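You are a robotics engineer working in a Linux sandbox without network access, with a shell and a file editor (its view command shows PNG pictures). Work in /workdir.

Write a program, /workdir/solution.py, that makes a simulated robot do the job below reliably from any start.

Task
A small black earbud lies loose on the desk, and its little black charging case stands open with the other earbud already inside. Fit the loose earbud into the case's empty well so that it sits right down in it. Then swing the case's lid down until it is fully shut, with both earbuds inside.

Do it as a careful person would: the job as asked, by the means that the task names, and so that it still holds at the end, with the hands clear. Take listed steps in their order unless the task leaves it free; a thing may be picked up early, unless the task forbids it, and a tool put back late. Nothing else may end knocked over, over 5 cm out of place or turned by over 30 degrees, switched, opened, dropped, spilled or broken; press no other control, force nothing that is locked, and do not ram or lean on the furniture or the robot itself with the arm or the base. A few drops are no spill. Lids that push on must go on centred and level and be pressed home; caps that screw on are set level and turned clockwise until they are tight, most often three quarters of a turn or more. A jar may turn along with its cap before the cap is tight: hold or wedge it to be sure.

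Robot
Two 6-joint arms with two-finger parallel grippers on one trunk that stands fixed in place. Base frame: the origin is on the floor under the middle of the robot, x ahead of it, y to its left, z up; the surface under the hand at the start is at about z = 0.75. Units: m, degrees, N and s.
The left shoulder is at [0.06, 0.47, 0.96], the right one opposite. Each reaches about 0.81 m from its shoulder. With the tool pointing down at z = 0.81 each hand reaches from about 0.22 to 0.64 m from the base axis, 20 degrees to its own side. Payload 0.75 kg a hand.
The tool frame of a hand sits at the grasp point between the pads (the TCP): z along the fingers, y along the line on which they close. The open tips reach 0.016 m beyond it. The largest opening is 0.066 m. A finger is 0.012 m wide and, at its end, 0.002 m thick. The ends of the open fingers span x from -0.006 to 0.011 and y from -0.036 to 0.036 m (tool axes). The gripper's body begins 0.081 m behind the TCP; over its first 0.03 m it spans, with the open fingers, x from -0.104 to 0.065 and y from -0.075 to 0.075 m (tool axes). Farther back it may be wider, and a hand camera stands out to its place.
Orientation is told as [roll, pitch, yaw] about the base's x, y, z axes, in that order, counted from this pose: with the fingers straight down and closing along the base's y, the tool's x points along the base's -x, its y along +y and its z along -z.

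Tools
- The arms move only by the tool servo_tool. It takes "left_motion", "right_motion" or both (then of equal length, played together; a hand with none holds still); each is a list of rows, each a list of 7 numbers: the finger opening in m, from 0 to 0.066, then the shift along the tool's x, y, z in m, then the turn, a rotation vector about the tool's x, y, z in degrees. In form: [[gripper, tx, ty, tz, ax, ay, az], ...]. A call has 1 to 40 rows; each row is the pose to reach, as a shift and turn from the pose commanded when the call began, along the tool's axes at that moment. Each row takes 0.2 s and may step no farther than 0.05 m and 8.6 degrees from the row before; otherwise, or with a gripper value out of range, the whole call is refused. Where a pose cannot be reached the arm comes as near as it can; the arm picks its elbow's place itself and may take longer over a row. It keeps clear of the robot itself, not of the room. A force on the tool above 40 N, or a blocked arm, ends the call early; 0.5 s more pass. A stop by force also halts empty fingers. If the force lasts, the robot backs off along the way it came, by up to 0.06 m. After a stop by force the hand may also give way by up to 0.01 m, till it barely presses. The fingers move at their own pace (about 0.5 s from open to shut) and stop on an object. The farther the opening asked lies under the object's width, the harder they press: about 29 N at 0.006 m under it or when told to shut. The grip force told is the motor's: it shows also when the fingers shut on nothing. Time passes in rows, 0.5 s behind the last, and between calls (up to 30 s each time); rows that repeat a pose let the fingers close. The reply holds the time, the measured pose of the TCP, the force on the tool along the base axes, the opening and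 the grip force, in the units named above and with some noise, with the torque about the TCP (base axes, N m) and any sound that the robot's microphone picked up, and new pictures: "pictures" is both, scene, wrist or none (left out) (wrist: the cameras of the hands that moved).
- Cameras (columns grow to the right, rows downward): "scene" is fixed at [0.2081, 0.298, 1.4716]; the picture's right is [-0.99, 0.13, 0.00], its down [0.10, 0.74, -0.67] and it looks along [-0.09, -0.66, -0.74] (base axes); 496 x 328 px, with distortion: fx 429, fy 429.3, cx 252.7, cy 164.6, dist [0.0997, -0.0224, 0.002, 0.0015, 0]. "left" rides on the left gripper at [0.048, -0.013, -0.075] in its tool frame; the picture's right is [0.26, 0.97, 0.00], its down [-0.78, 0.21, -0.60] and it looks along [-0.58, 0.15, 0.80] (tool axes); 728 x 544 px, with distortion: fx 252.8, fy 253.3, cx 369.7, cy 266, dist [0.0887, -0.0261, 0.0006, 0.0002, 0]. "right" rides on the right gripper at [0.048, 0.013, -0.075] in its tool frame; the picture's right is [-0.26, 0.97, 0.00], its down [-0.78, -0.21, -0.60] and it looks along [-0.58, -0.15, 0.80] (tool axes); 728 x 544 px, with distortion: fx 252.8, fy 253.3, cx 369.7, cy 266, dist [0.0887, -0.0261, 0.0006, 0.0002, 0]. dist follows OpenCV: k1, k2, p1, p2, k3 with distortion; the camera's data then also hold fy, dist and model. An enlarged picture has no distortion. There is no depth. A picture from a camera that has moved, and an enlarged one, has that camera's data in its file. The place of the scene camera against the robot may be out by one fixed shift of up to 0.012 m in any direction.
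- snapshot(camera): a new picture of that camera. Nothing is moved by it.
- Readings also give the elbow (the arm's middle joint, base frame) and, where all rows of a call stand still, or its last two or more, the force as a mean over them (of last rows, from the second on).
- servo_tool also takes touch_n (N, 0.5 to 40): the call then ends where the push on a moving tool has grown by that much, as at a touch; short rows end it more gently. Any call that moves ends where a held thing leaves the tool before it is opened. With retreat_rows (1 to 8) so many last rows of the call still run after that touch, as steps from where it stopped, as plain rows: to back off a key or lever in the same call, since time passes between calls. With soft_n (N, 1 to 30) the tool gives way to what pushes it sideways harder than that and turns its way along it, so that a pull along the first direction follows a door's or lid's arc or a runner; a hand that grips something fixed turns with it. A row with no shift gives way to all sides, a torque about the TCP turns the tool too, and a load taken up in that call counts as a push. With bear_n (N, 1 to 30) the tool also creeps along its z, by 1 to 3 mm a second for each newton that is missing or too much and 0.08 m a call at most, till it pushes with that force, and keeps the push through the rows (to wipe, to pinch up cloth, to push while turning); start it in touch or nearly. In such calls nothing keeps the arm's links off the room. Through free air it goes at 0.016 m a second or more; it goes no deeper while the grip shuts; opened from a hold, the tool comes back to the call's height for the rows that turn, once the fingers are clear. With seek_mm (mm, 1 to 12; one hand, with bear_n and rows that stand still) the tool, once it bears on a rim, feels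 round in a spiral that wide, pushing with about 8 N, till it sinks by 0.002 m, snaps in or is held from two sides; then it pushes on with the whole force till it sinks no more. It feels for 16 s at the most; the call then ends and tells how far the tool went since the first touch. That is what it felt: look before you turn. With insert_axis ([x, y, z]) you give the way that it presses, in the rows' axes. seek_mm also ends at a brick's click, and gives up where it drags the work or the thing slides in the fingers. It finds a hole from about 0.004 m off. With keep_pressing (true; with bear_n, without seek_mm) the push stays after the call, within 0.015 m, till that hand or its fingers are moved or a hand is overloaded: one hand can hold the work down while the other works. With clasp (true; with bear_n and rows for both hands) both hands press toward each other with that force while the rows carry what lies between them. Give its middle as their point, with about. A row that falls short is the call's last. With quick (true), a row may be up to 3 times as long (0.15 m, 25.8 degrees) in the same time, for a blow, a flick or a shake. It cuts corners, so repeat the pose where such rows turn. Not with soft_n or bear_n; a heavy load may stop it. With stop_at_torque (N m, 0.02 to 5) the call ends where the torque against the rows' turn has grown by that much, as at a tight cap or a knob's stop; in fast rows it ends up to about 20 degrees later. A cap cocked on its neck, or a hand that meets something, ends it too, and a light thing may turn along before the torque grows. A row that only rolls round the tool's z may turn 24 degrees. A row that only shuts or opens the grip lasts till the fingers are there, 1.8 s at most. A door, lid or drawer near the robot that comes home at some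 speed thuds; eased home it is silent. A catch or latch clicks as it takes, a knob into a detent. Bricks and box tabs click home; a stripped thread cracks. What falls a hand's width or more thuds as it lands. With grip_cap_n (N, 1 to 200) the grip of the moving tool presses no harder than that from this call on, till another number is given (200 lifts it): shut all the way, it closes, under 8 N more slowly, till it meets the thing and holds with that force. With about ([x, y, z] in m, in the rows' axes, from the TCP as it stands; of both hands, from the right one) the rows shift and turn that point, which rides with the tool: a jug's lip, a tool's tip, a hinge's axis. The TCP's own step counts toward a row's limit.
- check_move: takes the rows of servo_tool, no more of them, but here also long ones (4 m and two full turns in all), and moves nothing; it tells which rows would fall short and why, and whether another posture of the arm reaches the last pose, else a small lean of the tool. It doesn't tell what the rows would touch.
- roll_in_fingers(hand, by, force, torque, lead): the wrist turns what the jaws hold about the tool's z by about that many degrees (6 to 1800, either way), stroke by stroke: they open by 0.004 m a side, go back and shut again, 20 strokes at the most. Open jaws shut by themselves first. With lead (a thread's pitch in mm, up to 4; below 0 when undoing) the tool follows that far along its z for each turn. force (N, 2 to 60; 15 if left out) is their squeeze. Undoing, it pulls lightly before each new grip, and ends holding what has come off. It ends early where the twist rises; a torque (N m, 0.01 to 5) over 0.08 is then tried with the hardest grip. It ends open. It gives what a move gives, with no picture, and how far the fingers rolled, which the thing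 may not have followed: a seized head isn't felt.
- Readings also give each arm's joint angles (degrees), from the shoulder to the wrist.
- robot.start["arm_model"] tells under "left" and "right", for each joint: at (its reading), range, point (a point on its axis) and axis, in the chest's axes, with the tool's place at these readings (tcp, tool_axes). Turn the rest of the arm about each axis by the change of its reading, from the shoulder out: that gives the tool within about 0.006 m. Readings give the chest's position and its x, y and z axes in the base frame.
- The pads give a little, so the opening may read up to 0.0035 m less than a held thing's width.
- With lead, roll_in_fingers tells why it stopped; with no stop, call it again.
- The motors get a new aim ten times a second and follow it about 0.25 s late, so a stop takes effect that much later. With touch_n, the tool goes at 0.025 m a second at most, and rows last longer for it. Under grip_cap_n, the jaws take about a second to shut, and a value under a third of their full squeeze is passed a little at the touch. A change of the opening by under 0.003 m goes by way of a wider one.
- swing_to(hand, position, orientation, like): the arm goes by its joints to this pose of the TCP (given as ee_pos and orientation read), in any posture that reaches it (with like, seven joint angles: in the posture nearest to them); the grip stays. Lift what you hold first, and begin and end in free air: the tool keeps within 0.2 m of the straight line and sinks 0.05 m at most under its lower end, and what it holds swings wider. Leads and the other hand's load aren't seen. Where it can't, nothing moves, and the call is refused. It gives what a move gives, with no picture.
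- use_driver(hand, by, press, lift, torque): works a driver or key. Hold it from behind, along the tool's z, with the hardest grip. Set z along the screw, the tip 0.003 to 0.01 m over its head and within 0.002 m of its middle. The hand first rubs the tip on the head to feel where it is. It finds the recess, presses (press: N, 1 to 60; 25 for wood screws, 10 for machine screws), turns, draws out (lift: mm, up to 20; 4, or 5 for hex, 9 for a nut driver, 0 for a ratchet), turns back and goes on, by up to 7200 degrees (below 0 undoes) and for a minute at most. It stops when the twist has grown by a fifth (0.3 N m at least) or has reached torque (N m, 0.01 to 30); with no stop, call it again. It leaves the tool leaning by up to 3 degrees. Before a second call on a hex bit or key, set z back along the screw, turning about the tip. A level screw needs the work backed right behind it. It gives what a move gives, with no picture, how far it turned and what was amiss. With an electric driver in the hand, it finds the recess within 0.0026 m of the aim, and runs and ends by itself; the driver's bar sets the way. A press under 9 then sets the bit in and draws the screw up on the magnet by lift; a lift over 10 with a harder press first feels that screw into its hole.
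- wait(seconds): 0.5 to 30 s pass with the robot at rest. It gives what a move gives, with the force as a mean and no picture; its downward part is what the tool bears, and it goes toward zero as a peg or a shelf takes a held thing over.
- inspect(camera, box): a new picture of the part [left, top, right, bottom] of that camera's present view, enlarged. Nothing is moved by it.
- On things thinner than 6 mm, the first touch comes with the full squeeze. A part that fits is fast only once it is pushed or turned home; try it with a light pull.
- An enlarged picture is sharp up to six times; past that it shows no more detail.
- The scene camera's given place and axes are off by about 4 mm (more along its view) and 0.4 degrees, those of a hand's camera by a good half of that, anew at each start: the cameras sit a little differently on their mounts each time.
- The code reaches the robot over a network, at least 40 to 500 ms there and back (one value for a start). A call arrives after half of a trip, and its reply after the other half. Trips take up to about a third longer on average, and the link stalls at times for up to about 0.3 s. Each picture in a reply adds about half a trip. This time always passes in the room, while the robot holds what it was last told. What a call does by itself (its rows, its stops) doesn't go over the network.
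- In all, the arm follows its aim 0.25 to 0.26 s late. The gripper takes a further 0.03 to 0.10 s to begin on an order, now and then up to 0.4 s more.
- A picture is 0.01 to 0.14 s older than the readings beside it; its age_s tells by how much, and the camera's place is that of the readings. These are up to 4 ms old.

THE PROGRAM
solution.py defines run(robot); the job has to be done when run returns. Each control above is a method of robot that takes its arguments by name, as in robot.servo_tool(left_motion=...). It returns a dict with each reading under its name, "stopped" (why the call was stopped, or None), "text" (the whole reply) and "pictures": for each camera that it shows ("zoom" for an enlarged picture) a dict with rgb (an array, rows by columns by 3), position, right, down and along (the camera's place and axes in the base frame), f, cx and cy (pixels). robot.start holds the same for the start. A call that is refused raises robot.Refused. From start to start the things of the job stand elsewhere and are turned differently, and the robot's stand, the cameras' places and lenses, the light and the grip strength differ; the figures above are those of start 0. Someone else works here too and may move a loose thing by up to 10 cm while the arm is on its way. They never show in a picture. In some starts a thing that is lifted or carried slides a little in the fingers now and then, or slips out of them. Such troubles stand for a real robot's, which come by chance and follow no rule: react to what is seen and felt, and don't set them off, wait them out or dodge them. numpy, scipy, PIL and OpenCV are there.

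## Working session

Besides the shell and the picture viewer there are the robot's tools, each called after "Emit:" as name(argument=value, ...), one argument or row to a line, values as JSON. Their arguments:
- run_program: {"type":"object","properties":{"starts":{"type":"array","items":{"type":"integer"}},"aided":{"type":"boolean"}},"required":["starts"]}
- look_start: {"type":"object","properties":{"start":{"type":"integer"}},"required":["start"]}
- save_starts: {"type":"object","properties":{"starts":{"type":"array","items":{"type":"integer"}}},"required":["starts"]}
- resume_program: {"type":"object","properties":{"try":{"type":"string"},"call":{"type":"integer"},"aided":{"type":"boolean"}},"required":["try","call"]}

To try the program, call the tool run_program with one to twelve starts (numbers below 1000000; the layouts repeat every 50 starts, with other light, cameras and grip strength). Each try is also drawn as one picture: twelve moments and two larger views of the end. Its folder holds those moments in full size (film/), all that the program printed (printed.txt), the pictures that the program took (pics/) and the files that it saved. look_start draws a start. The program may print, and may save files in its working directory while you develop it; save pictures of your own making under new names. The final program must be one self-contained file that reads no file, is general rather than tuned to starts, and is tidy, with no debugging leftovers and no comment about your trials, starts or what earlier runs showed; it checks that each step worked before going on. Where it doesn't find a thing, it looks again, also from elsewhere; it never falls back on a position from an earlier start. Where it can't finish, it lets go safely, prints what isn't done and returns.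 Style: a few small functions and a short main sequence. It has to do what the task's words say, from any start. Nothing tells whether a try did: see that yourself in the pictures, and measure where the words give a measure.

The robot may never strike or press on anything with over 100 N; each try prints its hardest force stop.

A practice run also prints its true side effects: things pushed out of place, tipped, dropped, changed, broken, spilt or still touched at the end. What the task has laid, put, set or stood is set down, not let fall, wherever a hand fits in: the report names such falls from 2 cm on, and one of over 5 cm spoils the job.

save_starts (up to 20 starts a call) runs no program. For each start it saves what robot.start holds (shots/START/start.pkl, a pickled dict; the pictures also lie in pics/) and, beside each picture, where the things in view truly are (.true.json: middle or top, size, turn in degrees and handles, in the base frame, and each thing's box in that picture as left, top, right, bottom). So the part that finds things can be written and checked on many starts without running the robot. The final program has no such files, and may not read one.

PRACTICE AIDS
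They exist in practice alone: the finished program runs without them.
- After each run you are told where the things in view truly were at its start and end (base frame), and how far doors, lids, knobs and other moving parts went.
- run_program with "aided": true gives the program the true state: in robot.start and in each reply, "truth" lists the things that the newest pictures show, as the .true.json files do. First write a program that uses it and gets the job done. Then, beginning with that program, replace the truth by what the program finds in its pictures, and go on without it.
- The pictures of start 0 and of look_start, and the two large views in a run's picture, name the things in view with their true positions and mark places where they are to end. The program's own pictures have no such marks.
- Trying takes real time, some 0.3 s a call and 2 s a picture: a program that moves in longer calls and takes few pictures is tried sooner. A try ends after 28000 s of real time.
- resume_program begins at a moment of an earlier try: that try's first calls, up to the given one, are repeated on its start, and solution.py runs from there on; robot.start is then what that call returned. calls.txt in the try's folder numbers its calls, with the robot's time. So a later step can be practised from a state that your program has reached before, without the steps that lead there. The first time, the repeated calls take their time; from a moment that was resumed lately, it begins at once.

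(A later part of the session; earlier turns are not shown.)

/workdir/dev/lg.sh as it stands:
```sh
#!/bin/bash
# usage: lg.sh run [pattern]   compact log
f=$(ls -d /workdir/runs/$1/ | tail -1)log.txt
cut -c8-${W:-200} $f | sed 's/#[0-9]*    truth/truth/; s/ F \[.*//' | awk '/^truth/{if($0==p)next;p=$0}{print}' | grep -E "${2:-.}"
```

```bash
cd /workdir && W=220 dev/lg.sh 023_start12 | awk '/^#13[5-9]|^#14[0-4]/{f=1} /^#145/{f=0} f' | cut -c1-190; echo; W=220 dev/lg.sh 023_start38 | awk '/^#14[6-9]|^#15[0-6]/{f=1} /^#157/{f=0} f' | cut -c1-190
```

```text
#135 locate v72 3 share 0.97 [280.3 -61.9 754.6 | 0.3 0.2 -90.4] vs guess [-0.5 -0.4 0.3 | -0.0 0.2 -1.0]
#135 held [-0.3 0.1 5.0 | -125.3 123.3 -6.6]
#136 move r [298.0 -91.7 771.8 | yaw 0.5 tilt 5.9] d 36.5 err [-0.1  -0.15 -0.91] [ 0.01 -0.22 -0.05]
#137 move r [298.0 -91.6 771.8 | yaw 0.3 tilt 6.0] d 0.9 err [-0.56 -0.4  -0.08] [-0.11  0.1  -0.11]
truth ([0.294, -0.09, 0.783], -91.0, 0) ([0.28, -0.15, 0.759], -90.0, 0) 105.0
#138 locate v73 3 share 0.95 [297.2 -92.0 766.3 | 0.0 -0.1 -90.6] vs guess [0.0 -0.1 -0.3 | 0.2 0.1 0.2]
#138 held [-0.3 0.1 5.0 | -125.0 123.4 -7.0]
#139 locate v74 6 share 0.82 [282.7 -152.3 742.6 | -0.2 0.1 -89.5] vs guess [-1.1 -0.4 1.8 | -0.2 -0.0 1.1]
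#140 move r [282.9 -137.4 773.5 | yaw 1.2 tilt 6.2] d 47.7 err [ 0.1   0.69 -0.82] [ 0.17 -0.   -0.05]
#141 opening 18.200000000000003 -> 17.8 0.1 [283.1 -136.6 772.8 | yaw 1.2 tilt 6.2]
#143 opening 9.68 -> 10.200000000000001 0.1 [283.2 -136.5 773.1 | yaw 1.2 tilt 6.2]
truth ([0.28, -0.135, 0.759], -90.0, 0) ([0.268, -0.175, 0.759], -100.0, 0) 105.0
#144 NOTE dropped at (-15, 0, 26) {'name': 'left earbud', 'centre': [0.28, -0.135, 0.759], 'size': [0.016, 0.018, 0.018], 'yaw': -90.0, 'tilt': 0, 'foot_top_z': [0.75, 0.768]}
#144 FAILED the fingers hold nothing
#146 move r [283.3 -136.4 833.2 | yaw 1.2 tilt 6.2] d 60.0 err [-0.37 -1.25 -0.98] [-0.1   0.19  0.12]
#148 move r [270.0 -190.0 900.0 | yaw 0.0 tilt 15.0] d 86.6 err [0.8  1.18 0.71] [ 0.34 -0.37 -0.16]
#149 opening 66 -> 66.0 0.1 [270.6 -189.1 900.9 | yaw -0.1 tilt 14.7]
#150 search v75 5 3.4s 0.57 [271.2 -177.5 750.0 | -0.0 -0.0 -105.0] 0.55 [271.3 -176.7 750.0 | 0.0 0.0 75.0] 0.41 [369.2 -173.9 750.0 | 0.0 0.0 90.0]
#150 locate v76 6 share 0.74 [270.3 -178.5 740.6 | -1.8 0.6 -100.0] vs guess [1.2 -0.5 -9.4 | -1.4 -1.0 5.0]
#150 locate v77 6 share 0.48 [270.0 -176.4 746.6 | 7.3 -6.4 79.7] vs guess [-0.0 1.4 -3.4 | 1.7 -8.8 4.8]
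#150 locate v78 6 share 0.56 [372.4 -173.6 742.6 | 5.1 7.0 84.8] vs guess [0.3 -3.2 -7.4 | 7.8 1.2 -5.0]
#151 locate v79 6 share 0.77 [271.3 -178.2 742.7 | 0.3 -0.3 -100.3] vs guess [-0.4 0.8 2.1 | 1.8 0.9 -0.3]
#152 move r [292.8 -166.9 802.7 | yaw -10.3 tilt 6.0] d 103.3 err [-0.19  0.76  1.8 ] [ 0.03 -0.05  0.17]
#153 locate v80 6 share 0.72 [270.5 -178.3 742.8 | -0.8 -0.0 -99.4] vs guess [0.2 0.1 0.1 | -0.5 -0.6 0.9]
#154 locate v81 3 share 0.28 [272.4 -163.6 784.6 | -4.7 -37.4 -91.4] vs guess [0.8 -1.0 38.1 | 22.8 -24.8 4.8]
#154 in well 0.28 [0.8 -1.0 38.1 | 22.8 -24.8 4.8]
#155 move r [270.0 -30.0 900.0 | yaw 0.0 tilt 15.0] d 168.0 err [-0.6  -1.06 -0.71] [-0.32  0.22 -0.06]
#155 opening 66 -> 66.0 0.0 [269.4 -31.1 899.3 | yaw -0.1 tilt 15.2]
#156 search v82 3 3.9s 0.56 [280.5 -129.0 750.0 | -0.0 -0.0 -90.0] 0.52 [269.8 -160.7 750.0 | 0.0 0.0 0.0] 0.52 [189.2 -131.1 750.0 | -0.0 -0.0 -105.0]
#156 locate v83 3 share 0.91 [282.9 -133.2 742.0 | 0.9 -1.7 -90.7] vs guess [4.2 2.4 -8.0 | 1.7 -0.5 -0.7]
#156 locate v84 3 share 0.49 [268.8 -139.2 785.4 | -0.1 2.4 -6.3] vs guess [-1.0 21.4 35.4 | -0.1 2.4 -6.3]
#156 locate v85 3 share 0.62 [195.1 -124.8 765.5 | -2.0 -1.9 -96.6] vs guess [-7.6 4.0 15.5 | 0.3 -2.4 8.4]
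#157 locate v86 3 share 0.98 [283.3 -134.4 739.5 | 0.7 -1.2 -91.3] vs guess [1.2 0.3 -2.5 | -0.5 0.2 -0.6]
#158 move r [275.8 -155.7 900.0 | yaw 0.0 tilt 15.0] d 125.5 err [ 1.13  0.27 -1.94] [0.11 0.03 0.06]
#159 locate v87 6 share 0.75 [269.2 -176.1 741.6 | -0.3 1.2 -100.2] vs guess [-1.3 -2.1 -1.0 | -1.0 0.4 -0.8]
#160 locate v88 3 share 0.96 [283.5 -136.7 742.2 | 0.2 0.2 -90.7] vs guess [3.0 3.0 3.2 | 0.0 0.2 0.6]
#161 opening 26.0 -> 25.7 0.0 [277.0 -155.7 898.1 | yaw 0.1 tilt 14.4]
#161 opening 26.0 -> 25.7 0.0 [277.0 -155.7 898.1 | yaw 0.1 tilt 14.4]
#162 check 4 rows every row is in reach
#162 other grip right [283.5 -136.8 748.2 | yaw 89.3 tilt 12.0] room 3.07961908777531
#163 opening 25.82 -> 25.7 0.1 [276.6 -155.7 898.4 | yaw 0.1 tilt 14.4]
#164 move r [283.5 -136.8 808.2 | yaw 89.3 tilt 12.0] d 92.4 err [-0.1   0.51 -0.24] [ 0.01  0.07 -0.04]
#165 locate v89 3 share 0.71 [285.2 -139.5 745.0 | -4.5 -16.6 -89.0] vs guess [2.7 1.7 2.8 | 7.8 -13.4 1.1]
#166 move r [277.0 -125.3 765.5 | yaw 90.4 tilt 12.0] d 42.3 err [ 1.07 -0.36  0.92] [ 0.05 -0.09  0.09]
#167 locate v90 3 share 0.97 [281.5 -129.5 743.4 | 1.4 11.8 -90.0] vs guess [4.2 4.5 -1.2 | -6.6 8.4 -0.6]
#168 move r [285.3 -134.2 766.2 | yaw 89.8 tilt 12.0] d 9.2 err [-0.18  0.37  0.08] [ 0.04  0.08 -0.11]
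#169 locate v91 3 share 0.98 [283.8 -134.3 744.7 | 0.7 3.8 -89.9] vs guess [0.0 -1.5 -0.5 | -2.0 2.9 0.3]
#170 move r [284.9 -135.9 751.0 | yaw 90.0 tilt 12.0] d 15.1 err [-0.14 -0.17 -0.49] [-0.16  0.1  -0.15]
#171 locate v92 3 share 0.96 [284.7 -136.0 744.6 | 0.5 1.0 -89.8] vs guess [0.1 -0.2 -0.4 | -0.3 1.0 0.2]
#172 opening 11.82 -> 16.9 20.2 [284.9 -136.3 750.9 | yaw 90.0 tilt 12.9]
#173 move r [284.9 -136.3 762.9 | yaw 90.0 tilt 12.9] d 12.0 err [ 0.51  0.7  -0.6 ] [-0.   -0.09 -0.18]
truth ([0.28, -0.134, 0.771], -91.0, 0) ([0.268, -0.175, 0.759], -100.0, 0) 105.0
#174 locate v93 3 share 0.97 [284.7 -135.8 756.8 | -0.5 -0.4 -91.1] vs guess [0.2 -0.6 0.8 | -0.1 -0.6 -1.1]
#174 held [-1.3 0.1 5.0 | 178.5 1.3 19.4]
#175 check 2 rows every row is in reach
#176 move r [284.8 -136.0 772.7 | yaw 89.8 tilt 13.0] d 10.7 err [0.12 0.89 1.4 ] [ 0.35 -0.12  0.06]
#177 move r [287.7 -119.6 772.7 | yaw 89.8 tilt 12.6] d 15.8 err [-0.54 -0.22  0.12] [-0.2   0.09  0.18]
#178 move r [291.2 -77.6 765.9 | yaw 90.0 tilt 12.8] d 43.0 err [-0.73 -0.89  0.92] [-0.1   0.18  0.26]
#179 move r [291.1 -77.6 765.9 | yaw 80.6 tilt 12.4] d 1.4 err [-0.26  0.03 -1.06] [ 0.01 -0.04 -0.11]
truth ([0.286, -0.076, 0.774], -100.0, 0) ([0.268, -0.175, 0.759], -100.0, 0) 105.0
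#180 locate v94 3 share 0.97 [290.1 -77.9 759.3 | 0.1 -0.0 -100.3] vs guess [0.6 -0.7 -0.3 | 0.0 0.0 0.1]
#180 held [-1.3 0.1 5.0 | 178.5 1.2 19.5]
#181 move r [291.1 -77.7 759.8 | yaw 80.5 tilt 12.5] d 4.8 err [0.8  0.34 0.86] [ 0.08 -0.27  0.02]
#182 move r [291.1 -77.7 747.3 | yaw 80.5 tilt 12.5] d 13.4 err [0.47 0.59 2.45] [ 0.2  -0.19 -0.01]
#183 opening 24.9 -> 25.3 0.1 [292.2 -76.6 749.7 | yaw 80.5 tilt 12.2]
#184 move r [292.2 -76.6 809.7 | yaw 80.5 tilt 12.2] d 60.0 err [-0.73 -0.73 -1.69] [-0.1   0.03 -0.2 ]
#186 move r [291.5 -77.3 868.0 | yaw 80.3 tilt 12.3] d 60.0 err [ 0.18  0.34 -0.11] [0.12 0.07 0.08]
#187 move r [293.5 -166.2 801.6 | yaw -10.2 tilt 6.0] d 111.2 err [ 1.11 -0.45  1.33] [ 0.19 -0.22 -0.07]
truth ([0.287, -0.075, 0.759], -100.0, 0) ([0.268, -0.175, 0.759], -100.0, 0) 105.0
#188 locate v95 6 share 0.78 [271.6 -177.2 742.0 | 0.2 0.2 -99.4] vs guess [-0.4 0.5 0.4 | -0.1 0.2 0.9]
#189 locate v96 3 share 0.28 [272.9 -163.7 779.4 | -7.8 -35.1 -91.4] vs guess [1.3 -1.0 33.4 | 19.4 -25.6 5.1]
#189 in well 0.28 [1.3 -1.0 33.4 | 19.4 -25.6 5.1]
#190 move r [270.0 -30.0 900.0 | yaw 0.0 tilt 15.0] d 169.8 err [ 0.25 -0.1   1.97] [-0.1   0.07  0.05]
#191 opening 66 -> 65.69999999999999 0.0 [270.2 -30.1 902.1 | yaw 0.0 tilt 15.2]
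#192 search v97 3 2.6s 0.78 [290.3 -71.2 750.0 | -0.0 -0.0 -105.0] 0.58 [292.2 -73.0 750.0 | -0.0 -0.0 -165.0] 0.54 [274.2 -154.7 750.0 | 0.0 0.0 45.0]
#192 locate v98 3 share 0.92 [293.0 -74.2 737.4 | 2.2 0.6 -102.5] vs guess [2.3 3.4 -12.6 | 0.7 1.8 2.5]
#192 locate v99 3 share 0.90 [293.0 -74.3 737.1 | 2.1 0.8 -102.6] vs guess [-0.4 1.5 -12.9 | -0.5 2.0 62.4]
#192 locate v100 3 share 0.52 [274.4 -152.3 754.5 | -0.4 -6.6 51.0] vs guess [1.8 1.5 4.5 | -2.8 -5.7 6.0]
truth ([0.287, -0.075, 0.759], -100.0, 0) None 105.0
#193 locate v101 3 share 0.98 [292.7 -73.4 740.5 | 2.4 0.3 -101.0] vs guess [-0.8 -0.5 3.1 | 0.3 -0.0 1.4]
#194 opening 26.0 -> 25.8 0.0 [270.4 -30.8 902.2 | yaw -0.1 tilt 16.1]
#195 check 2 rows every row is in reach
#196 opening 23.68 -> 23.7 0.1 [270.1 -30.5 902.2 | yaw -0.2 tilt 16.2]
#197 move r [289.4 -76.8 807.1 | yaw -11.0 tilt 6.0] d 107.5 err [ 0.36 -0.29 -0.12] [ 0.  -0.1  0.1]
truth ([0.287, -0.075, 0.759], -100.0, 0) ([0.268, -0.175, 0.759], -100.0, 0) 105.0
#198 locate v102 3 share 0.96 [289.8 -78.1 742.3 | -0.2 -0.7 -99.8] vs guess [1.2 0.7 1.2 | 0.3 -0.5 1.2]
#199 move r [289.6 -77.5 763.3 | yaw -9.8 tilt 6.0] d 43.7 err [-0.62 -0.29 -0.47] [ 0.06  0.1  -0.09]
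#200 locate v103 3 share 0.97 [288.7 -77.3 742.2 | -0.4 0.1 -99.7] vs guess [-0.0 -0.9 -0.1 | -0.3 -0.2 0.1]
#201 move r [288.9 -77.2 748.1 | yaw -9.7 tilt 6.0] d 14.4 err [-0.54 -1.02 -1.14] [-0.29  0.05 -0.05]
#202 locate v104 3 share 0.97 [288.8 -77.2 742.1 | 0.0 0.1 -99.5] vs guess [0.0 -0.1 -0.0 | -0.1 0.1 0.2]
#203 move r [288.8 -77.2 748.1 | yaw -9.5 tilt 6.0] d 1.9 err [1.14 2.08 1.17] [ 0.23 -0.22  0.31]
#204 locate v105 3 share 0.94 [288.8 -77.1 742.1 | -0.2 -0.2 -99.7] vs guess [-0.1 -0.1 -0.0 | -0.0 -0.3 -0.1]
#205 move r [288.8 -77.0 748.1 | yaw -9.7 tilt 6.0] d 2.1 err [0.08 0.17 0.43] [ 0.03  0.02 -0.22]
#206 locate v106 3 share 0.96 [288.9 -77.2 742.1 | 0.0 0.2 -99.6] vs guess [0.2 0.1 0.1 | -0.1 0.1 0.1]
#207 opening 9.68 -> 15.4 12.2 [288.8 -77.2 748.4 | yaw -9.9 tilt 5.9]
#208 move r [288.8 -77.2 760.4 | yaw -9.9 tilt 5.9] d 12.0 err [-0.68 -0.52 -2.18] [-0.06  0.21  0.02]
truth ([0.286, -0.076, 0.769], -101.0, 0) ([0.268, -0.175, 0.759], -100.0, 0) 105.0
#209 locate v107 3 share 0.96 [288.1 -78.1 751.7 | -0.2 0.4 -100.2] vs guess [0.3 -0.1 -0.2 | -0.2 0.1 -0.6]
#209 held [-0.8 0.1 6.0 | -124.8 124.1 -6.5]
#210 move r [295.3 -118.5 774.0 | yaw -9.8 tilt 6.1] d 44.2 err [-0.33 -0.17 -1.13] [-0.13  0.11  0.1 ]
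#211 move r [295.3 -118.5 774.0 | yaw -9.0 tilt 5.7] d 1.2 err [0.48 0.68 1.51] [ 0.26 -0.29 -0.17]
truth ([0.293, -0.116, 0.786], -100.0, 0) ([0.268, -0.175, 0.759], -100.0, 0) 105.0
#212 locate v108 3 share 0.97 [295.8 -117.9 769.4 | 0.8 0.2 -99.3] vs guess [0.2 -0.3 -0.1 | 0.1 0.3 0.3]
#212 held [-0.8 0.2 6.0 | -124.7 124.5 -7.1]
#213 locate v109 6 share 0.79 [271.1 -177.8 742.4 | 0.2 0.2 -99.1] vs guess [0.4 -0.5 0.4 | 0.0 0.3 0.2]
#214 move r [278.7 -128.7 774.6 | yaw -9.1 tilt 5.9] d 19.8 err [-0.72  1.21  0.07] [ 0.15  0.18 -0.02]
#215 move r [273.2 -163.2 774.6 | yaw -9.1 tilt 5.9] d 36.1 err [0.4  0.07 0.46] [ 0.22 -0.04  0.27]
truth ([0.271, -0.161, 0.785], -100.0, 0) ([0.268, -0.175, 0.759], -100.0, 0) 105.0
#216 locate v110 6 share 0.83 [270.8 -177.7 742.9 | -0.2 0.1 -99.1] vs guess [-0.2 -0.3 0.3 | -0.2 -0.1 0.0]
#217 locate v111 3 share 0.93 [273.7 -163.3 768.9 | 0.5 -0.4 -98.9] vs guess [0.0 0.1 0.1 | 0.5 -0.1 -0.1]
#217 held [-0.9 0.2 5.9 | -124.4 124.1 -7.4]
#217 off 22 [0.4 0.5 22.0 | 0.5 0.1 0.2]
#218 move r [273.0 -162.9 764.9 | yaw -8.9 tilt 6.3] d 10.0 err [-1.32 -0.91  0.06] [-0.13  0.12  0.2 ]
truth ([0.27, -0.162, 0.775], -100.0, 1) ([0.268, -0.175, 0.759], -100.0, 0) 105.0
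#219 locate v112 6 share 0.83 [270.3 -177.6 742.7 | -0.2 0.2 -99.1] vs guess [0.0 -0.6 -0.2 | -0.2 -0.1 0.0]
truth ([0.27, -0.161, 0.775], -100.0, 1) ([0.268, -0.175, 0.759], -100.0, 0) 105.0
#220 locate v113 3 share 0.96 [271.8 -163.6 758.7 | 0.0 -0.1 -98.9] vs guess [-0.2 0.1 0.1 | -0.0 0.1 0.0]
#220 held [-0.9 0.2 5.9 | -124.4 124.2 -7.5]
#220 off 12 [1.0 -0.9 12.0 | 0.1 -0.0 0.2]
#221 move r [272.5 -162.8 764.7 | yaw -9.0 tilt 6.3] d 1.3 err [-0.56 -0.68 -0.73] [-0.17  0.09 -0.26]
truth ([0.27, -0.161, 0.774], -100.0, 1) ([0.268, -0.175, 0.759], -100.0, 0) 105.0
#222 locate v114 6 share 0.84 [270.8 -177.7 742.6 | -0.1 0.0 -99.1] vs guess [0.1 0.4 -0.1 | -0.1 -0.1 -0.0]
#223 locate v115 3 share 0.98 [272.4 -163.7 757.7 | -0.1 -0.1 -99.3] vs guess [-0.0 0.1 0.0 | 0.0 0.0 0.0]
#223 held [-0.9 0.2 5.9 | -124.4 124.2 -7.5]
#223 off 12 [1.0 -0.7 11.1 | 0.0 -0.2 -0.3]
#224 move r [273.0 -163.0 764.6 | yaw -9.0 tilt 6.3] d 1.5 err [0.22 1.03 0.65] [ 0.03 -0.21 -0.26]
truth ([0.271, -0.16, 0.775], -100.0, 1) ([0.268, -0.175, 0.759], -100.0, 0) 105.0
#225 locate v116 6 share 0.84 [270.8 -177.4 742.5 | 0.1 0.1 -99.1] vs guess [-0.2 -0.2 -0.1 | 0.0 0.1 0.0]
#226 locate v117 3 share 0.96 [273.6 -162.0 758.8 | -0.0 -0.2 -99.4] vs guess [-0.0 0.1 0.0 | -0.0 -0.1 -0.0]
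#226 held [-0.9 0.2 5.9 | -124.4 124.2 -7.4]
#226 off 12 [-0.8 0.4 12.3 | 0.1 -0.1 -0.3]
#227 move r [272.8 -162.8 754.1 | yaw -8.9 tilt 6.3] d 10.7 err [0.83 0.13 0.49] [0.04 0.21 0.01]
truth ([0.272, -0.161, 0.765], -100.0, 1) ([0.269, -0.175, 0.76], -100.0, 0) 105.0
#228 locate v118 6 share 0.85 [270.8 -177.5 742.8 | -0.0 0.2 -98.8] vs guess [0.0 0.1 0.2 | -0.2 0.1 0.3]
#229 locate v119 3 share 0.96 [274.0 -163.0 748.6 | -0.2 0.0 -99.0] vs guess [0.0 -0.0 0.0 | 0.0 -0.1 -0.0]
#229 held [-0.9 0.2 5.8 | -124.4 124.1 -7.3]
#229 off 0 [0.0 0.9 1.9 | -0.2 -0.1 -0.3]
#230 opening 18.5 -> 18.2 0.0 [273.9 -162.3 754.6 | yaw -8.9 tilt 6.4]
#231 move r [273.9 -162.3 784.6 | yaw -8.9 tilt 6.4] d 30.0 err [ 0.46 -0.21 -0.79] [0.02 0.09 0.2 ]
#232 move r [293.0 -165.8 802.8 | yaw -8.8 tilt 6.0] d 26.7 err [ 0.44 -0.62 -0.27] [-0.11 -0.1   0.19]
truth ([0.272, -0.16, 0.763], -99.0, 0) ([0.269, -0.174, 0.759], -99.0, 0) 105.0
#233 locate v120 6 share 0.79 [272.0 -176.6 742.6 | -0.6 -0.3 -98.9] vs guess [-1.1 0.9 -0.2 | -0.1 -0.6 -0.1]
#234 locate v121 3 share 0.92 [275.2 -162.1 747.0 | 2.3 0.2 -98.7] vs guess [0.8 0.8 0.5 | 1.2 1.7 0.2]
#234 in well 0.92 [0.8 0.8 0.5 | 1.2 1.7 0.2]
#235 opening 12 -> 12.1 0.1 [293.3 -166.2 802.6 | yaw -8.6 tilt 5.8]
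#236 move r [321.6 -183.7 804.5 | yaw -8.9 tilt 6.0] d 33.3 err [-0.64 -0.67 -1.15] [-0.16  0.25 -0.15]
#237 move r [319.6 -183.4 784.5 | yaw -8.9 tilt 6.0] d 18.9 err [-0.1   1.13  0.94] [0.23 0.08 0.2 ]
#238 move r [309.2 -181.8 786.7 | yaw -8.9 tilt 6.0] d 10.5 err [ 0.23 -0.27  0.65] [-0.   -0.08  0.02]
#239 move r [303.7 -180.9 789.2 | yaw -8.9 tilt 6.0] d 6.1 err [ 0.49  0.71 -0.21] [ 0.    0.03 -0.38]
#240 move r [295.7 -179.7 790.7 | yaw -8.9 tilt 6.0] d 8.6 err [-0.39  0.36 -0.04] [ 0.11 -0.    0.21]
#241 move r [286.7 -178.3 789.8 | yaw -8.9 tilt 6.0] d 8.7 err [0.63 0.38 1.33] [ 0.06 -0.28 -0.3 ]
#242 move r [278.5 -177.0 786.0 | yaw -8.9 tilt 6.0] d 10.3 err [-0.33 -0.32 -0.19] [-0.19  0.05 -0.06]
#243 move r [271.8 -176.0 779.8 | yaw -8.9 tilt 6.0] d 8.8 err [ 0.22 -0.44  0.37] [-0.1  -0.06  0.03]
#244 SOUND heard: click | 'click'
#244 move r [266.6 -175.2 769.9 | yaw -8.9 tilt 6.0] d 11.6 err [ 1.82 -0.33  4.35] [ 0.17 -0.21 -0.11]
#245 move r [268.4 -175.5 809.3 | yaw -9.0 tilt 5.8] d 35.0 err [-0.87 -0.6  -1.18] [0.03 0.19 0.11]
#246 move r [282.1 -177.6 812.5 | yaw -8.9 tilt 6.0] d 15.2 err [ 0.39 -1.08  1.12] [-0.2  -0.06  0.24]
truth ([0.268, -0.158, 0.763], -99.0, 0) ([0.266, -0.171, 0.759], -99.0, 0) -0.0
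#247 locate v122 1 share 0.89 [269.4 -173.7 744.4 | 1.9 -1.2 -98.6] vs guess [-1.9 -3.2 1.9 | 1.9 0.6 0.2]
#247 lid [-1.9 -3.2 1.9 | 1.9 0.6 0.2]
#248 move r [300.0 -330.0 970.0 | yaw 0.0 tilt 0.0] d 218.4 err [-0.81 -0.66 -0.22] [ 0.27 -0.19 -0.04]

#146 move r [298.4 -59.2 767.9 | yaw -1.0 tilt 6.0] d 12.0 err [-0.4  -0.63  0.  ] [-0.1   0.    0.01]
truth ([0.298, -0.051, 0.771], -90.0, 0) ([0.28, -0.15, 0.759], -90.0, 0) 105.0
#147 locate v74 3 share 0.96 [298.3 -59.4 761.8 | -0.2 0.6 -90.8] vs guess [-0.7 0.2 0.4 | -0.5 0.4 0.1]
#147 held [-0.7 0.1 6.3 | -124.4 124.7 -6.2]
#148 move r [293.9 -95.2 782.4 | yaw -1.0 tilt 6.0] d 38.7 err [-0.45  1.63  0.42] [0.15 0.01 0.2 ]
< truncated lines 168-262 >
...move r [270.0 40.0 900.0 | yaw 2.7 tilt 24.8] d 208.3 err [ 1.07 -2.   -0.63] [-0.4  -0.04 -0.01]
#198 opening 66 -> 65.8 0.1 [271.1 38.0 899.4 | yaw 2.6 tilt 24.5]
truth ([0.275, -0.101, 0.759], 174.0, 90) None 105.0
#199 search v130 3 2.2s 0.52 [279.2 185.6 750.0 | 0.0 0.0 150.0] 0.50 [278.8 185.7 750.0 | 0.0 0.0 90.0] 0.48 [273.4 -31.9 750.0 | 0.0 0.0 180.0]
#199 locate v131 3 share 0.57 [280.5 192.0 737.3 | 1.8 1.7 -175.6] vs guess [2.1 -6.2 -12.7 | -1.4 0.9 34.3]
#199 locate v132 3 share 0.75 [282.5 203.5 720.5 | -0.8 -3.0 95.2] vs guess [17.8 -3.8 -29.5 | -2.4 -1.4 5.3]
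#199 locate v133 3 share 0.51 [274.3 -34.7 734.1 | -1.3 -1.0 163.1] vs guess [-0.9 2.8 -15.9 | -0.7 0.9 -16.9]
#200 locate v134 3 share 0.56 [283.8 209.0 711.2 | -2.7 -1.2 91.5] vs guess [5.2 -1.4 -9.5 | -0.0 2.4 -3.7]
#201 move r [320.0 -90.0 900.0 | yaw 0.0 tilt 15.0] d 137.1 err [-0.01  1.3  -0.79] [ 0.3  -0.1   0.11]
#201 opening 66 -> 65.8 0.0 [320.0 -88.7 899.2 | yaw 0.2 tilt 14.9]
truth ([0.275, -0.101, 0.759], 174.0, 90) ([0.28, -0.157, 0.759], -90.0, 0) 105.0
#202 search v135 3 2.2s 0.51 [273.2 -108.7 750.0 | -0.0 -0.0 -90.0] 0.48 [275.9 -35.6 750.0 | 0.0 0.0 180.0] 0.47 [272.7 -109.0 750.0 | 0.0 0.0 75.0]
#202 locate v136 3 share 0.61 [269.3 -114.8 719.5 | -4.6 -4.4 -96.6] vs guess [6.1 -3.9 -30.5 | -0.1 -5.6 -6.7]
#202 locate v137 3 share 0.43 [281.3 -44.4 793.7 | 9.4 -5.1 -177.3] vs guess [-5.4 8.8 43.7 | 3.3 6.1 2.3]
#202 locate v138 3 share 0.62 [268.8 -114.9 717.5 | -0.5 4.0 81.4] vs guess [-6.8 2.3 -32.5 | 1.9 3.2 6.4]
#203 locate v139 3 share 0.36 [269.9 -114.4 720.8 | -2.3 1.1 78.1] vs guess [0.5 -0.9 3.4 | -2.9 -0.9 -3.4]
#204 move r [240.0 -100.0 900.0 | yaw 0.0 tilt 15.0] d 80.5 err [-0.1   1.01  2.68] [ 0.5  -0.2  -0.24]
#204 opening 66 -> 65.8 0.1 [239.9 -99.0 902.7 | yaw -0.2 tilt 14.8]
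#205 search v140 3 2.3s 0.50 [275.8 -112.0 750.0 | 0.0 0.0 90.0] 0.49 [275.3 -111.8 750.0 | -0.0 -0.0 -90.0] 0.46 [188.3 -166.5 750.0 | 0.0 0.0 105.0]
#205 locate v141 3 share 0.56 [280.0 -112.4 734.5 | 0.1 -3.9 79.6] vs guess [-0.4 -4.2 -15.5 | -2.5 -2.6 -10.3]
#205 locate v142 3 share 0.62 [278.7 -111.1 742.7 | 5.5 -0.8 -93.7] vs guess [-0.8 3.4 -7.3 | 4.0 3.0 -3.7]
#205 locate v143 3 share 0.53 [187.5 -169.1 742.2 | -2.9 5.3 90.0] vs guess [-2.3 1.4 -7.8 | 2.2 5.0 -14.9]
#206 locate v144 3 share 0.49 [279.8 -111.9 738.5 | 1.9 -1.2 -95.9] vs guess [1.0 0.9 -4.2 | -1.9 -2.7 -2.1]
#207 move r [300.0 -250.0 900.0 | yaw 0.0 tilt 15.0] d 162.6 err [1.43 1.09 0.1 ] [ 0.01 -0.21  0.29]
#207 opening 66 -> 65.8 0.1 [301.4 -248.9 900.1 | yaw 0.3 tilt 14.8]
#208 search v145 3 2.5s 0.53 [293.2 -417.3 750.0 | 0.0 0.0 0.0] 0.48 [417.9 -194.2 750.0 | 0.0 0.0 90.0] 0.47 [278.5 -178.2 750.0 | -0.0 -0.0 -135.0]
#208 locate v146 3 share 0.52 [294.0 -400.1 770.6 | 7.1 1.7 -1.5] vs guess [0.8 17.2 20.6 | 7.1 1.7 -1.5]
#208 locate v147 3 share 0.56 [413.0 -196.4 759.4 | 0.8 -1.0 86.7] vs guess [-2.2 4.9 9.4 | -0.1 -1.2 -3.3]
#208 locate v148 3 share 0.56 [278.8 -178.6 754.3 | -1.8 1.8 -134.8] vs guess [0.0 0.5 4.3 | -1.8 -0.8 0.2]
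#209 locate v149 3 share 0.51 [410.4 -195.7 759.7 | 15.1 9.7 90.5] vs guess [0.5 2.6 0.3 | 15.9 -1.8 4.3]
#209 FAILED the earbud is not to be found
#212 move r [270.0 -190.0 900.0 | yaw 0.0 tilt 15.0] d 66.9 err [-1.84 -1.28 -0.08] [-0.07  0.4   0.03]
#212 opening 66 -> 65.8 0.0 [268.2 -191.3 899.9 | yaw 0.0 tilt 15.4]
#213 search v150 5 3.6s 0.56 [279.5 -161.2 750.0 | -0.0 -0.0 -90.0] 0.55 [279.7 -160.5 750.0 | 0.0 0.0 90.0] 0.39 [312.9 -164.8 750.0 | 0.0 0.0 90.0]
#213 locate v151 6 share 0.79 [278.8 -162.3 751.8 | -0.8 0.1 -90.5] vs guess [1.0 -0.7 1.8 | -0.6 -0.4 -0.5]
#213 locate v152 6 share 0.54 [279.6 -161.7 751.7 | -0.0 -2.9 89.8] vs guess [-1.2 0.1 1.7 | -1.9 -1.8 -0.2]
#213 locate v153 6 share 0.51 [310.6 -164.0 745.2 | 2.2 2.9 89.0] vs guess [0.8 2.3 -4.8 | 3.2 0.4 -1.0]
#214 locate v154 6 share 0.79 [279.4 -162.1 752.5 | 0.4 -0.1 -90.7] vs guess [-0.2 0.6 0.7 | 0.8 0.6 -0.2]
#215 move r [298.9 -147.7 812.5 | yaw -0.7 tilt 6.0] d 102.3 err [-0.34 -1.78 -0.01] [-0.33  0.02  0.1 ]
#216 locate v155 6 share 0.81 [278.5 -164.0 749.8 | -0.4 0.1 -90.9] vs guess [1.6 -0.2 -2.7 | -0.3 -0.2 -0.2]
#217 locate v156 3 share 0.31 [279.4 -145.3 795.3 | 10.4 -30.9 -86.0] vs guess [-3.5 0.3 41.7 | 26.6 -12.9 2.7]
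#217 in well 0.31 [-3.5 0.3 41.7 | 26.6 -12.9 2.7]
#218 move r [270.0 -30.0 900.0 | yaw 0.0 tilt 15.0] d 150.6 err [ 0.14 -0.85  0.06] [-0.15  0.07 -0.25]
#218 opening 66 -> 65.8 0.0 [270.1 -30.8 900.1 | yaw -0.3 tilt 15.1]
#219 search v157 3 3.8s 0.55 [187.0 -146.4 750.0 | 0.0 0.0 180.0] 0.52 [276.4 -34.7 750.0 | -0.0 -0.0 -90.0] 0.51 [190.3 -134.3 750.0 | -0.0 -0.0 -105.0]
#219 locate v158 3 share 0.66 [183.9 -151.4 738.9 | 2.7 -5.9 175.4] vs guess [3.0 5.0 -11.1 | -3.9 -1.8 -4.4]
#219 locate v159 3 share 0.54 [273.5 -33.3 761.7 | -7.2 3.3 -86.4] vs guess [-1.4 -2.9 11.7 | -6.7 -2.5 3.5]
#219 locate v160 3 share 0.65 [194.3 -130.0 760.8 | -5.5 -0.4 -96.9] vs guess [-5.2 2.8 10.8 | -2.7 -4.0 8.0]
#220 locate v161 3 share 0.43 [187.4 -146.0 751.2 | 3.5 0.6 178.5] vs guess [-2.6 -6.5 12.0 | 4.3 -0.4 2.8]
#221 move r [270.0 -170.0 900.0 | yaw 0.0 tilt 15.0] d 140.2 err [0.9  1.08 0.01] [ 0.13 -0.14 -0.03]
#221 opening 66 -> 65.8 0.0 [270.9 -168.9 900.0 | yaw -0.0 tilt 14.9]
#222 search v162 3 2.9s 0.51 [191.5 -238.1 750.0 | -0.0 -0.0 -105.0] 0.50 [354.7 -265.6 750.0 | 0.0 0.0 165.0] 0.50 [279.2 -147.7 750.0 | -0.0 -0.0 -90.0]
#222 locate v163 3 share 0.62 [195.8 -232.1 767.6 | 2.6 2.3 -103.8] vs guess [-6.9 2.6 17.6 | -0.2 3.0 1.2]
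#222 locate v164 3 share 0.55 [358.5 -269.3 743.1 | -3.4 5.6 175.3] vs guess [-4.7 2.6 -6.9 | 3.4 2.7 10.4]
#222 locate v165 3 share 0.61 [276.7 -149.3 781.7 | -3.6 -4.5 -92.4] vs guess [1.5 -2.5 31.7 | 0.6 -5.2 -2.5]
#223 locate v166 3 share 0.37 [196.8 -229.4 773.0 | -0.6 6.5 -97.8] vs guess [-3.1 0.3 5.3 | -4.8 0.1 5.8]
#224 move r [270.0 40.0 900.0 | yaw 2.7 tilt 24.8] d 208.8 err [-0.86 -0.74 -0.39] [-0.3   0.14 -0.23]
#224 opening 66 -> 65.8 0.0 [269.1 39.3 899.6 | yaw 2.4 tilt 24.7]
truth ([0.275, -0.101, 0.759], 174.0, 90) None 105.0
#225 search v167 3 3.1s 0.53 [279.3 185.1 750.0 | 0.0 0.0 150.0] 0.49 [278.6 185.8 750.0 | 0.0 0.0 90.0] 0.47 [273.0 -32.2 750.0 | 0.0 0.0 180.0]
#225 locate v168 3 share 0.57 [280.3 190.7 739.9 | -4.3 6.4 166.8] vs guess [1.9 -5.4 -10.1 | 3.5 4.0 17.0]
#225 locate v169 3 share 0.73 [282.4 202.0 722.0 | -1.2 -2.0 94.8] vs guess [16.2 -3.8 -28.0 | -2.0 -0.5 4.9]
#225 locate v170 3 share 0.54 [274.3 -34.5 738.0 | -3.3 0.3 163.7] vs guess [-1.3 2.3 -12.0 | 0.2 2.3 -16.3]
#226 locate v171 3 share 0.53 [284.2 208.5 711.8 | -3.9 -1.9 92.2] vs guess [6.2 -2.0 -10.3 | -1.6 2.0 -2.6]
#227 move r [320.0 -90.0 900.0 | yaw 0.0 tilt 15.0] d 139.3 err [-0.19  0.41 -2.01] [0.03 0.26 0.2 ]
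#227 opening 66 -> 65.8 0.0 [319.8 -89.6 898.0 | yaw 0.2 tilt 15.3]
truth ([0.275, -0.101, 0.759], 174.0, 90) ([0.28, -0.157, 0.759], -90.0, 0) 105.0
#228 search v172 3 3.9s 0.49 [273.4 -108.3 750.0 | -0.0 -0.0 -90.0] 0.48 [276.3 -34.8 750.0 | 0.0 0.0 180.0] 0.45 [273.5 -109.6 750.0 | 0.0 0.0 180.0]
#228 locate v173 3 share 0.59 [269.5 -114.4 719.1 | -5.0 -4.8 -96.8] vs guess [6.1 -3.9 -30.9 | -0.1 -6.1 -6.9]
#228 locate v174 3 share 0.41 [271.7 -31.4 737.2 | 8.2 -3.0 159.1] vs guess [4.6 -3.4 -12.8 | -2.1 -5.8 -20.7]
#228 locate v175 3 share 0.44 [272.0 -112.1 739.8 | -0.6 2.3 171.9] vs guess [1.5 2.4 -10.2 | 1.5 0.4 -8.1]
#229 locate v176 3 share 0.51 [272.0 -107.7 749.3 | -3.9 12.9 -96.2] vs guess [-3.7 1.8 30.8 | -11.1 11.1 0.9]
#230 move r [240.0 -100.0 900.0 | yaw 0.0 tilt 15.0] d 80.9 err [0.52 0.19 0.49] [ 0.22 -0.24  0.04]
#230 opening 66 -> 65.8 0.1 [240.5 -99.8 900.5 | yaw 0.1 tilt 14.8]
#231 search v177 3 3.5s 0.49 [275.6 -111.4 750.0 | 0.0 0.0 75.0] 0.49 [276.4 -110.1 750.0 | 0.0 0.0 0.0] 0.47 [189.1 -166.0 750.0 | 0.0 0.0 90.0]
#231 locate v178 3 share 0.51 [278.0 -110.8 745.4 | -3.4 -7.2 75.0] vs guess [1.2 -2.1 -4.6 | -6.5 -3.4 0.1]
#231 locate v179 3 share 0.62 [273.9 -108.0 766.2 | -3.4 -9.0 -14.4] vs guess [-2.5 2.1 16.2 | -3.4 -9.0 -14.4]
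#231 locate v180 3 share 0.54 [187.8 -169.7 739.7 | -3.2 5.5 90.3] vs guess [-3.7 1.3 -10.3 | 1.5 5.5 0.4]
#232 locate v181 3 share 0.46 [269.6 -107.0 782.0 | -6.1 -2.6 -8.5] vs guess [-1.8 -0.8 16.3 | -3.0 5.8 6.3]
#233 move r [300.0 -250.0 900.0 | yaw 0.0 tilt 15.0] d 162.0 err [-0.3   0.78 -0.59] [ 0.13 -0.14 -0.03]
#233 opening 66 -> 65.8 0.2 [299.7 -249.2 899.4 | yaw -0.0 tilt 14.9]
#234 search v182 3 3.7s 0.49 [293.2 -417.1 750.0 | 0.0 0.0 0.0] 0.48 [183.0 -303.0 750.0 | 0.0 0.0 30.0] 0.48 [295.9 -412.4 750.0 | 0.0 0.0 90.0]
#234 locate v183 3 share 0.56 [294.9 -415.8 751.8 | 2.9 -0.0 -14.9] vs guess [1.7 1.3 1.8 | 2.9 -0.0 -14.9]
#234 locate v184 3 share 0.50 [181.4 -305.7 744.3 | -6.1 -2.4 42.3] vs guess [-2.7 -1.5 -5.7 | -6.3 -0.7 12.4]
#234 locate v185 3 share 0.71 [295.1 -404.9 759.7 | 0.8 1.9 90.3] vs guess [7.5 0.7 9.7 | 1.7 0.7 0.3]
#235 locate v186 3 share 0.53 [294.9 -411.1 753.7 | -2.8 10.1 88.6] vs guess [-6.1 0.1 -6.1 | 3.0 7.5 -1.5]
#235 FAILED the earbud is not to be found
#238 move r [270.0 -190.0 900.0 | yaw 0.0 tilt 15.0] d 66.3 err [-0.4   0.58  0.58] [ 0.13  0.26 -0.02]
#238 opening 66 -> 65.8 0.0 [269.6 -189.4 900.6 | yaw -0.0 tilt 15.3]
#239 search v187 5 3.7s 0.60 [279.7 -162.0 750.0 | -0.0 -0.0 -90.0] 0.57 [279.7 -162.0 750.0 | 0.0 0.0 90.0] 0.42 [226.5 -235.7 750.0 | 0.0 0.0 90.0]
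#239 locate v188 6 share 0.76 [278.7 -162.2 751.1 | -0.7 0.8 -90.2] vs guess [0.2 -1.0 1.1 | -0.9 0.1 -0.2]
#239 locate v189 6 share 0.59 [281.0 -162.9 752.3 | -7.4 -3.3 89.6] vs guess [-1.0 -1.3 2.3 | -6.8 2.6 -0.3]
#239 locate v190 6 share 0.31 [228.8 -239.5 744.3 | -7.3 -1.2 89.6] vs guess [-3.8 -2.3 -5.7 | -5.4 3.9 -0.3]
#240 locate v191 6 share 0.80 [279.5 -162.1 752.3 | 0.4 -0.0 -90.7] vs guess [-0.1 0.7 1.2 | 1.2 0.2 -0.4]
#241 move r [299.1 -147.9 812.2 | yaw -0.7 tilt 6.0] d 101.8 err [ 0.37 -0.52  0.16] [-0.18  0.17  0.04]
#242 locate v192 6 share 0.79 [278.5 -164.0 749.6 | -0.3 -0.1 -91.0] vs guess [1.3 -0.4 -2.6 | -0.1 -0.2 -0.3]
#243 locate v193 3 share 0.27 [280.3 -143.3 778.7 | 12.0 -14.2 -84.3] vs guess [-5.4 1.3 25.1 | 16.9 -1.3 5.9]
#243 in well 0.27 [-5.4 1.3 25.1 | 16.9 -1.3 5.9]
#244 move r [270.0 -30.0 900.0 | yaw 0.0 tilt 15.0] d 150.0 err [ 0.17 -0.69  0.74] [-0.1  -0.04  0.02]
#244 opening 66 -> 65.8 0.0 [270.2 -30.7 900.7 | yaw 0.0 tilt 15.0]
#245 search v194 3 3.7s 0.54 [275.2 -111.0 750.0 | 0.0 0.0 -15.0] 0.52 [276.4 -34.8 750.0 | -0.0 -0.0 -90.0] 0.49 [277.8 -158.1 750.0 | 0.0 0.0 15.0]
#245 locate v195 3 share 0.52 [274.7 -110.4 752.4 | -2.1 -0.5 1.7] vs guess [-0.7 0.5 2.4 | -2.0 -0.8 16.7]
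#245 locate v196 3 share 0.51 [273.9 -33.6 760.4 | -5.4 2.3 -86.1] vs guess [-1.2 -2.5 10.4 | -4.9 -2.0 3.8]
#245 locate v197 3 share 0.56 [274.9 -134.6 787.7 | -1.9 5.2 10.9] vs guess [3.2 23.4 37.7 | -1.2 5.4 -4.1]
#246 locate v198 3 share 0.37 [274.9 -124.6 798.8 | 10.0 -2.2 17.3] vs guess [0.9 9.5 11.5 | 10.8 -8.5 6.9]
#247 move r [270.0 -170.0 900.0 | yaw 0.0 tilt 15.0] d 139.5 err [ 1.28  0.56 -0.35] [ 0.18 -0.44  0.13]
#247 opening 66 -> 65.8 0.1 [271.3 -169.4 899.6 | yaw 0.2 tilt 14.6]
#248 search v199 3 3.4s 0.53 [191.1 -238.7 750.0 | -0.0 -0.0 -105.0] 0.50 [279.1 -147.8 750.0 | -0.0 -0.0 -90.0] 0.50 [275.9 -107.1 750.0 | -0.0 -0.0 -105.0]
#248 locate v200 3 share 0.65 [195.6 -232.6 767.5 | 2.9 1.8 -102.5] vs guess [-7.1 2.7 17.5 | 0.3 2.9 2.5]
#248 locate v201 3 share 0.60 [276.4 -149.3 782.5 | -1.9 -3.2 -91.5] vs guess [1.5 -2.7 32.5 | 0.8 -3.2 -1.5]
#248 locate v202 3 share 0.64 [277.5 -103.6 722.9 | -4.7 -7.2 -100.0] vs guess [-3.8 0.7 -27.1 | 2.5 -7.1 4.8]
#249 locate v203 3 share 0.38 [200.2 -228.3 779.6 | 6.5 -2.4 -97.9] vs guess [-5.8 3.7 11.8 | 4.8 0.2 4.6]
#250 move r [270.0 40.0 900.0 | yaw 2.7 tilt 24.8] d 209.4 err [-0.11 -0.5  -1.56] [-0.44  0.32 -0.1 ]
#250 opening 66 -> 65.8 0.1 [269.9 39.5 898.4 | yaw 2.4 tilt 24.7]
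truth ([0.275, -0.101, 0.759], 174.0, 90) None 105.0
#251 search v204 3 3.7s 0.53 [278.8 185.4 750.0 | 0.0 0.0 150.0] 0.49 [278.3 185.4 750.0 | 0.0 0.0 90.0] 0.48 [334.3 -11.4 750.0 | -0.0 -0.0 -90.0]
#251 locate v205 3 share 0.59 [280.1 194.2 734.7 | 2.1 -4.4 178.7] vs guess [3.3 -8.3 -15.3 | -2.4 -2.0 28.8]
#251 locate v206 3 share 0.75 [282.0 202.7 721.4 | -0.7 -3.0 95.4] vs guess [17.3 -3.7 -28.6 | -2.4 -1.5 5.4]
#251 locate v207 3 share 0.62 [329.8 -9.7 762.5 | -2.2 1.2 -93.9] vs guess [-1.6 -4.5 12.5 | -2.2 -0.7 -3.9]
#252 locate v208 3 share 0.52 [284.1 209.4 710.5 | -4.7 -1.7 90.2] vs guess [6.2 -2.2 -11.2 | -1.6 3.6 -5.0]
#253 move r [320.0 -90.0 900.0 | yaw 0.0 tilt 15.0] d 139.5 err [ 0.94  2.05 -0.33] [ 0.29 -0.34 -0.19]
#253 opening 66 -> 65.8 0.0 [320.9 -87.9 899.7 | yaw -0.2 tilt 14.7]
truth ([0.275, -0.101, 0.759], 174.0, 90) ([0.28, -0.157, 0.759], -90.0, 0) 105.0
#254 search v209 3 3.6s 0.49 [273.2 -108.9 750.0 | -0.0 -0.0 -90.0] 0.48 [279.3 -180.0 750.0 | 0.0 0.0 75.0] 0.47 [275.8 -35.5 750.0 | 0.0 0.0 180.0]
#254 locate v210 3 share 0.60 [269.3 -115.0 719.8 | -4.7 -4.4 -97.0] vs guess [6.1 -3.9 -30.2 | -0.2 -5.7 -7.0]
#254 locate v211 3 share 0.53 [280.1 -170.8 770.5 | 1.3 3.5 71.3] vs guess [9.1 1.5 20.5 | 2.9 1.9 -3.7]
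#254 locate v212 3 share 0.41 [271.2 -31.9 736.9 | 9.1 -2.9 158.2] vs guess [4.7 -3.6 -13.1 | -2.1 -6.5 -21.5]
#255 locate v213 3 share 0.51 [271.0 -108.9 745.7 | -6.5 11.0 -96.1] vs guess [-3.7 1.0 26.4 | -11.3 7.8 1.2]
#256 move r [240.0 -100.0 900.0 | yaw 0.0 tilt 15.0] d 81.3 err [ 0.18  0.28 -0.48] [ 0.19 -0.04  0.04]
#256 opening 66 -> 65.8 0.2 [240.2 -99.7 899.5 | yaw 0.1 tilt 15.0]
#257 search v214 3 3.6s 0.50 [275.4 -111.7 750.0 | 0.0 0.0 75.0] 0.48 [276.2 -110.5 750.0 | 0.0 0.0 0.0] 0.48 [275.3 -112.2 750.0 | -0.0 -0.0 -105.0]
#257 locate v215 3 share 0.54 [278.4 -111.0 744.4 | -2.1 -5.6 75.4] vs guess [1.4 -2.7 -5.6 | -4.7 -2.9 0.5]
#257 locate v216 3 share 0.63 [273.3 -107.3 769.6 | -2.4 -8.6 -12.0] vs guess [-2.9 3.1 19.6 | -2.4 -8.6 -12.0]
#257 locate v217 3 share 0.58 [281.8 -114.4 724.2 | -1.3 -4.2 -101.2] vs guess [0.5 6.8 -25.8 | 2.3 -3.1 3.7]
#258 locate v218 3 share 0.46 [269.3 -107.5 780.8 | -7.6 -0.1 -8.3] vs guess [-2.1 -1.2 11.6 | -5.8 7.8 4.3]
#259 move r [300.0 -250.0 900.0 | yaw 0.0 tilt 15.0] d 161.4 err [-0.35  0.58  0.14] [0.19 0.06 0.04]
#259 opening 66 -> 65.8 0.0 [299.7 -249.4 900.1 | yaw 0.1 tilt 15.1]
#260 search v219 3 3.5s 0.49 [207.9 -236.8 750.0 | 0.0 0.0 105.0] 0.48 [278.2 -178.0 750.0 | -0.0 -0.0 -135.0] 0.48 [293.1 -417.2 750.0 | 0.0 0.0 0.0]
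#260 locate v220 3 share 0.51 [211.3 -237.9 764.4 | -2.7 8.3 93.5] vs guess [-2.0 -2.9 14.4 | 4.5 6.4 -11.3]
#260 locate v221 3 share 0.54 [279.0 -178.2 754.8 | -1.4 2.1 -130.1] vs guess [-0.4 0.7 4.8 | -2.0 -0.4 4.9]
#260 locate v222 3 share 0.52 [293.8 -398.3 772.7 | 7.0 -0.4 -0.2] vs guess [0.8 18.9 22.7 | 7.0 -0.4 -0.2]
#260 FAILED the earbud is not to be found
#263 move r [300.0 -330.0 970.0 | yaw 0.0 tilt 0.0] d 106.6 err [-0.87 -0.83  1.15] [0.13 0.05 0.11]
```

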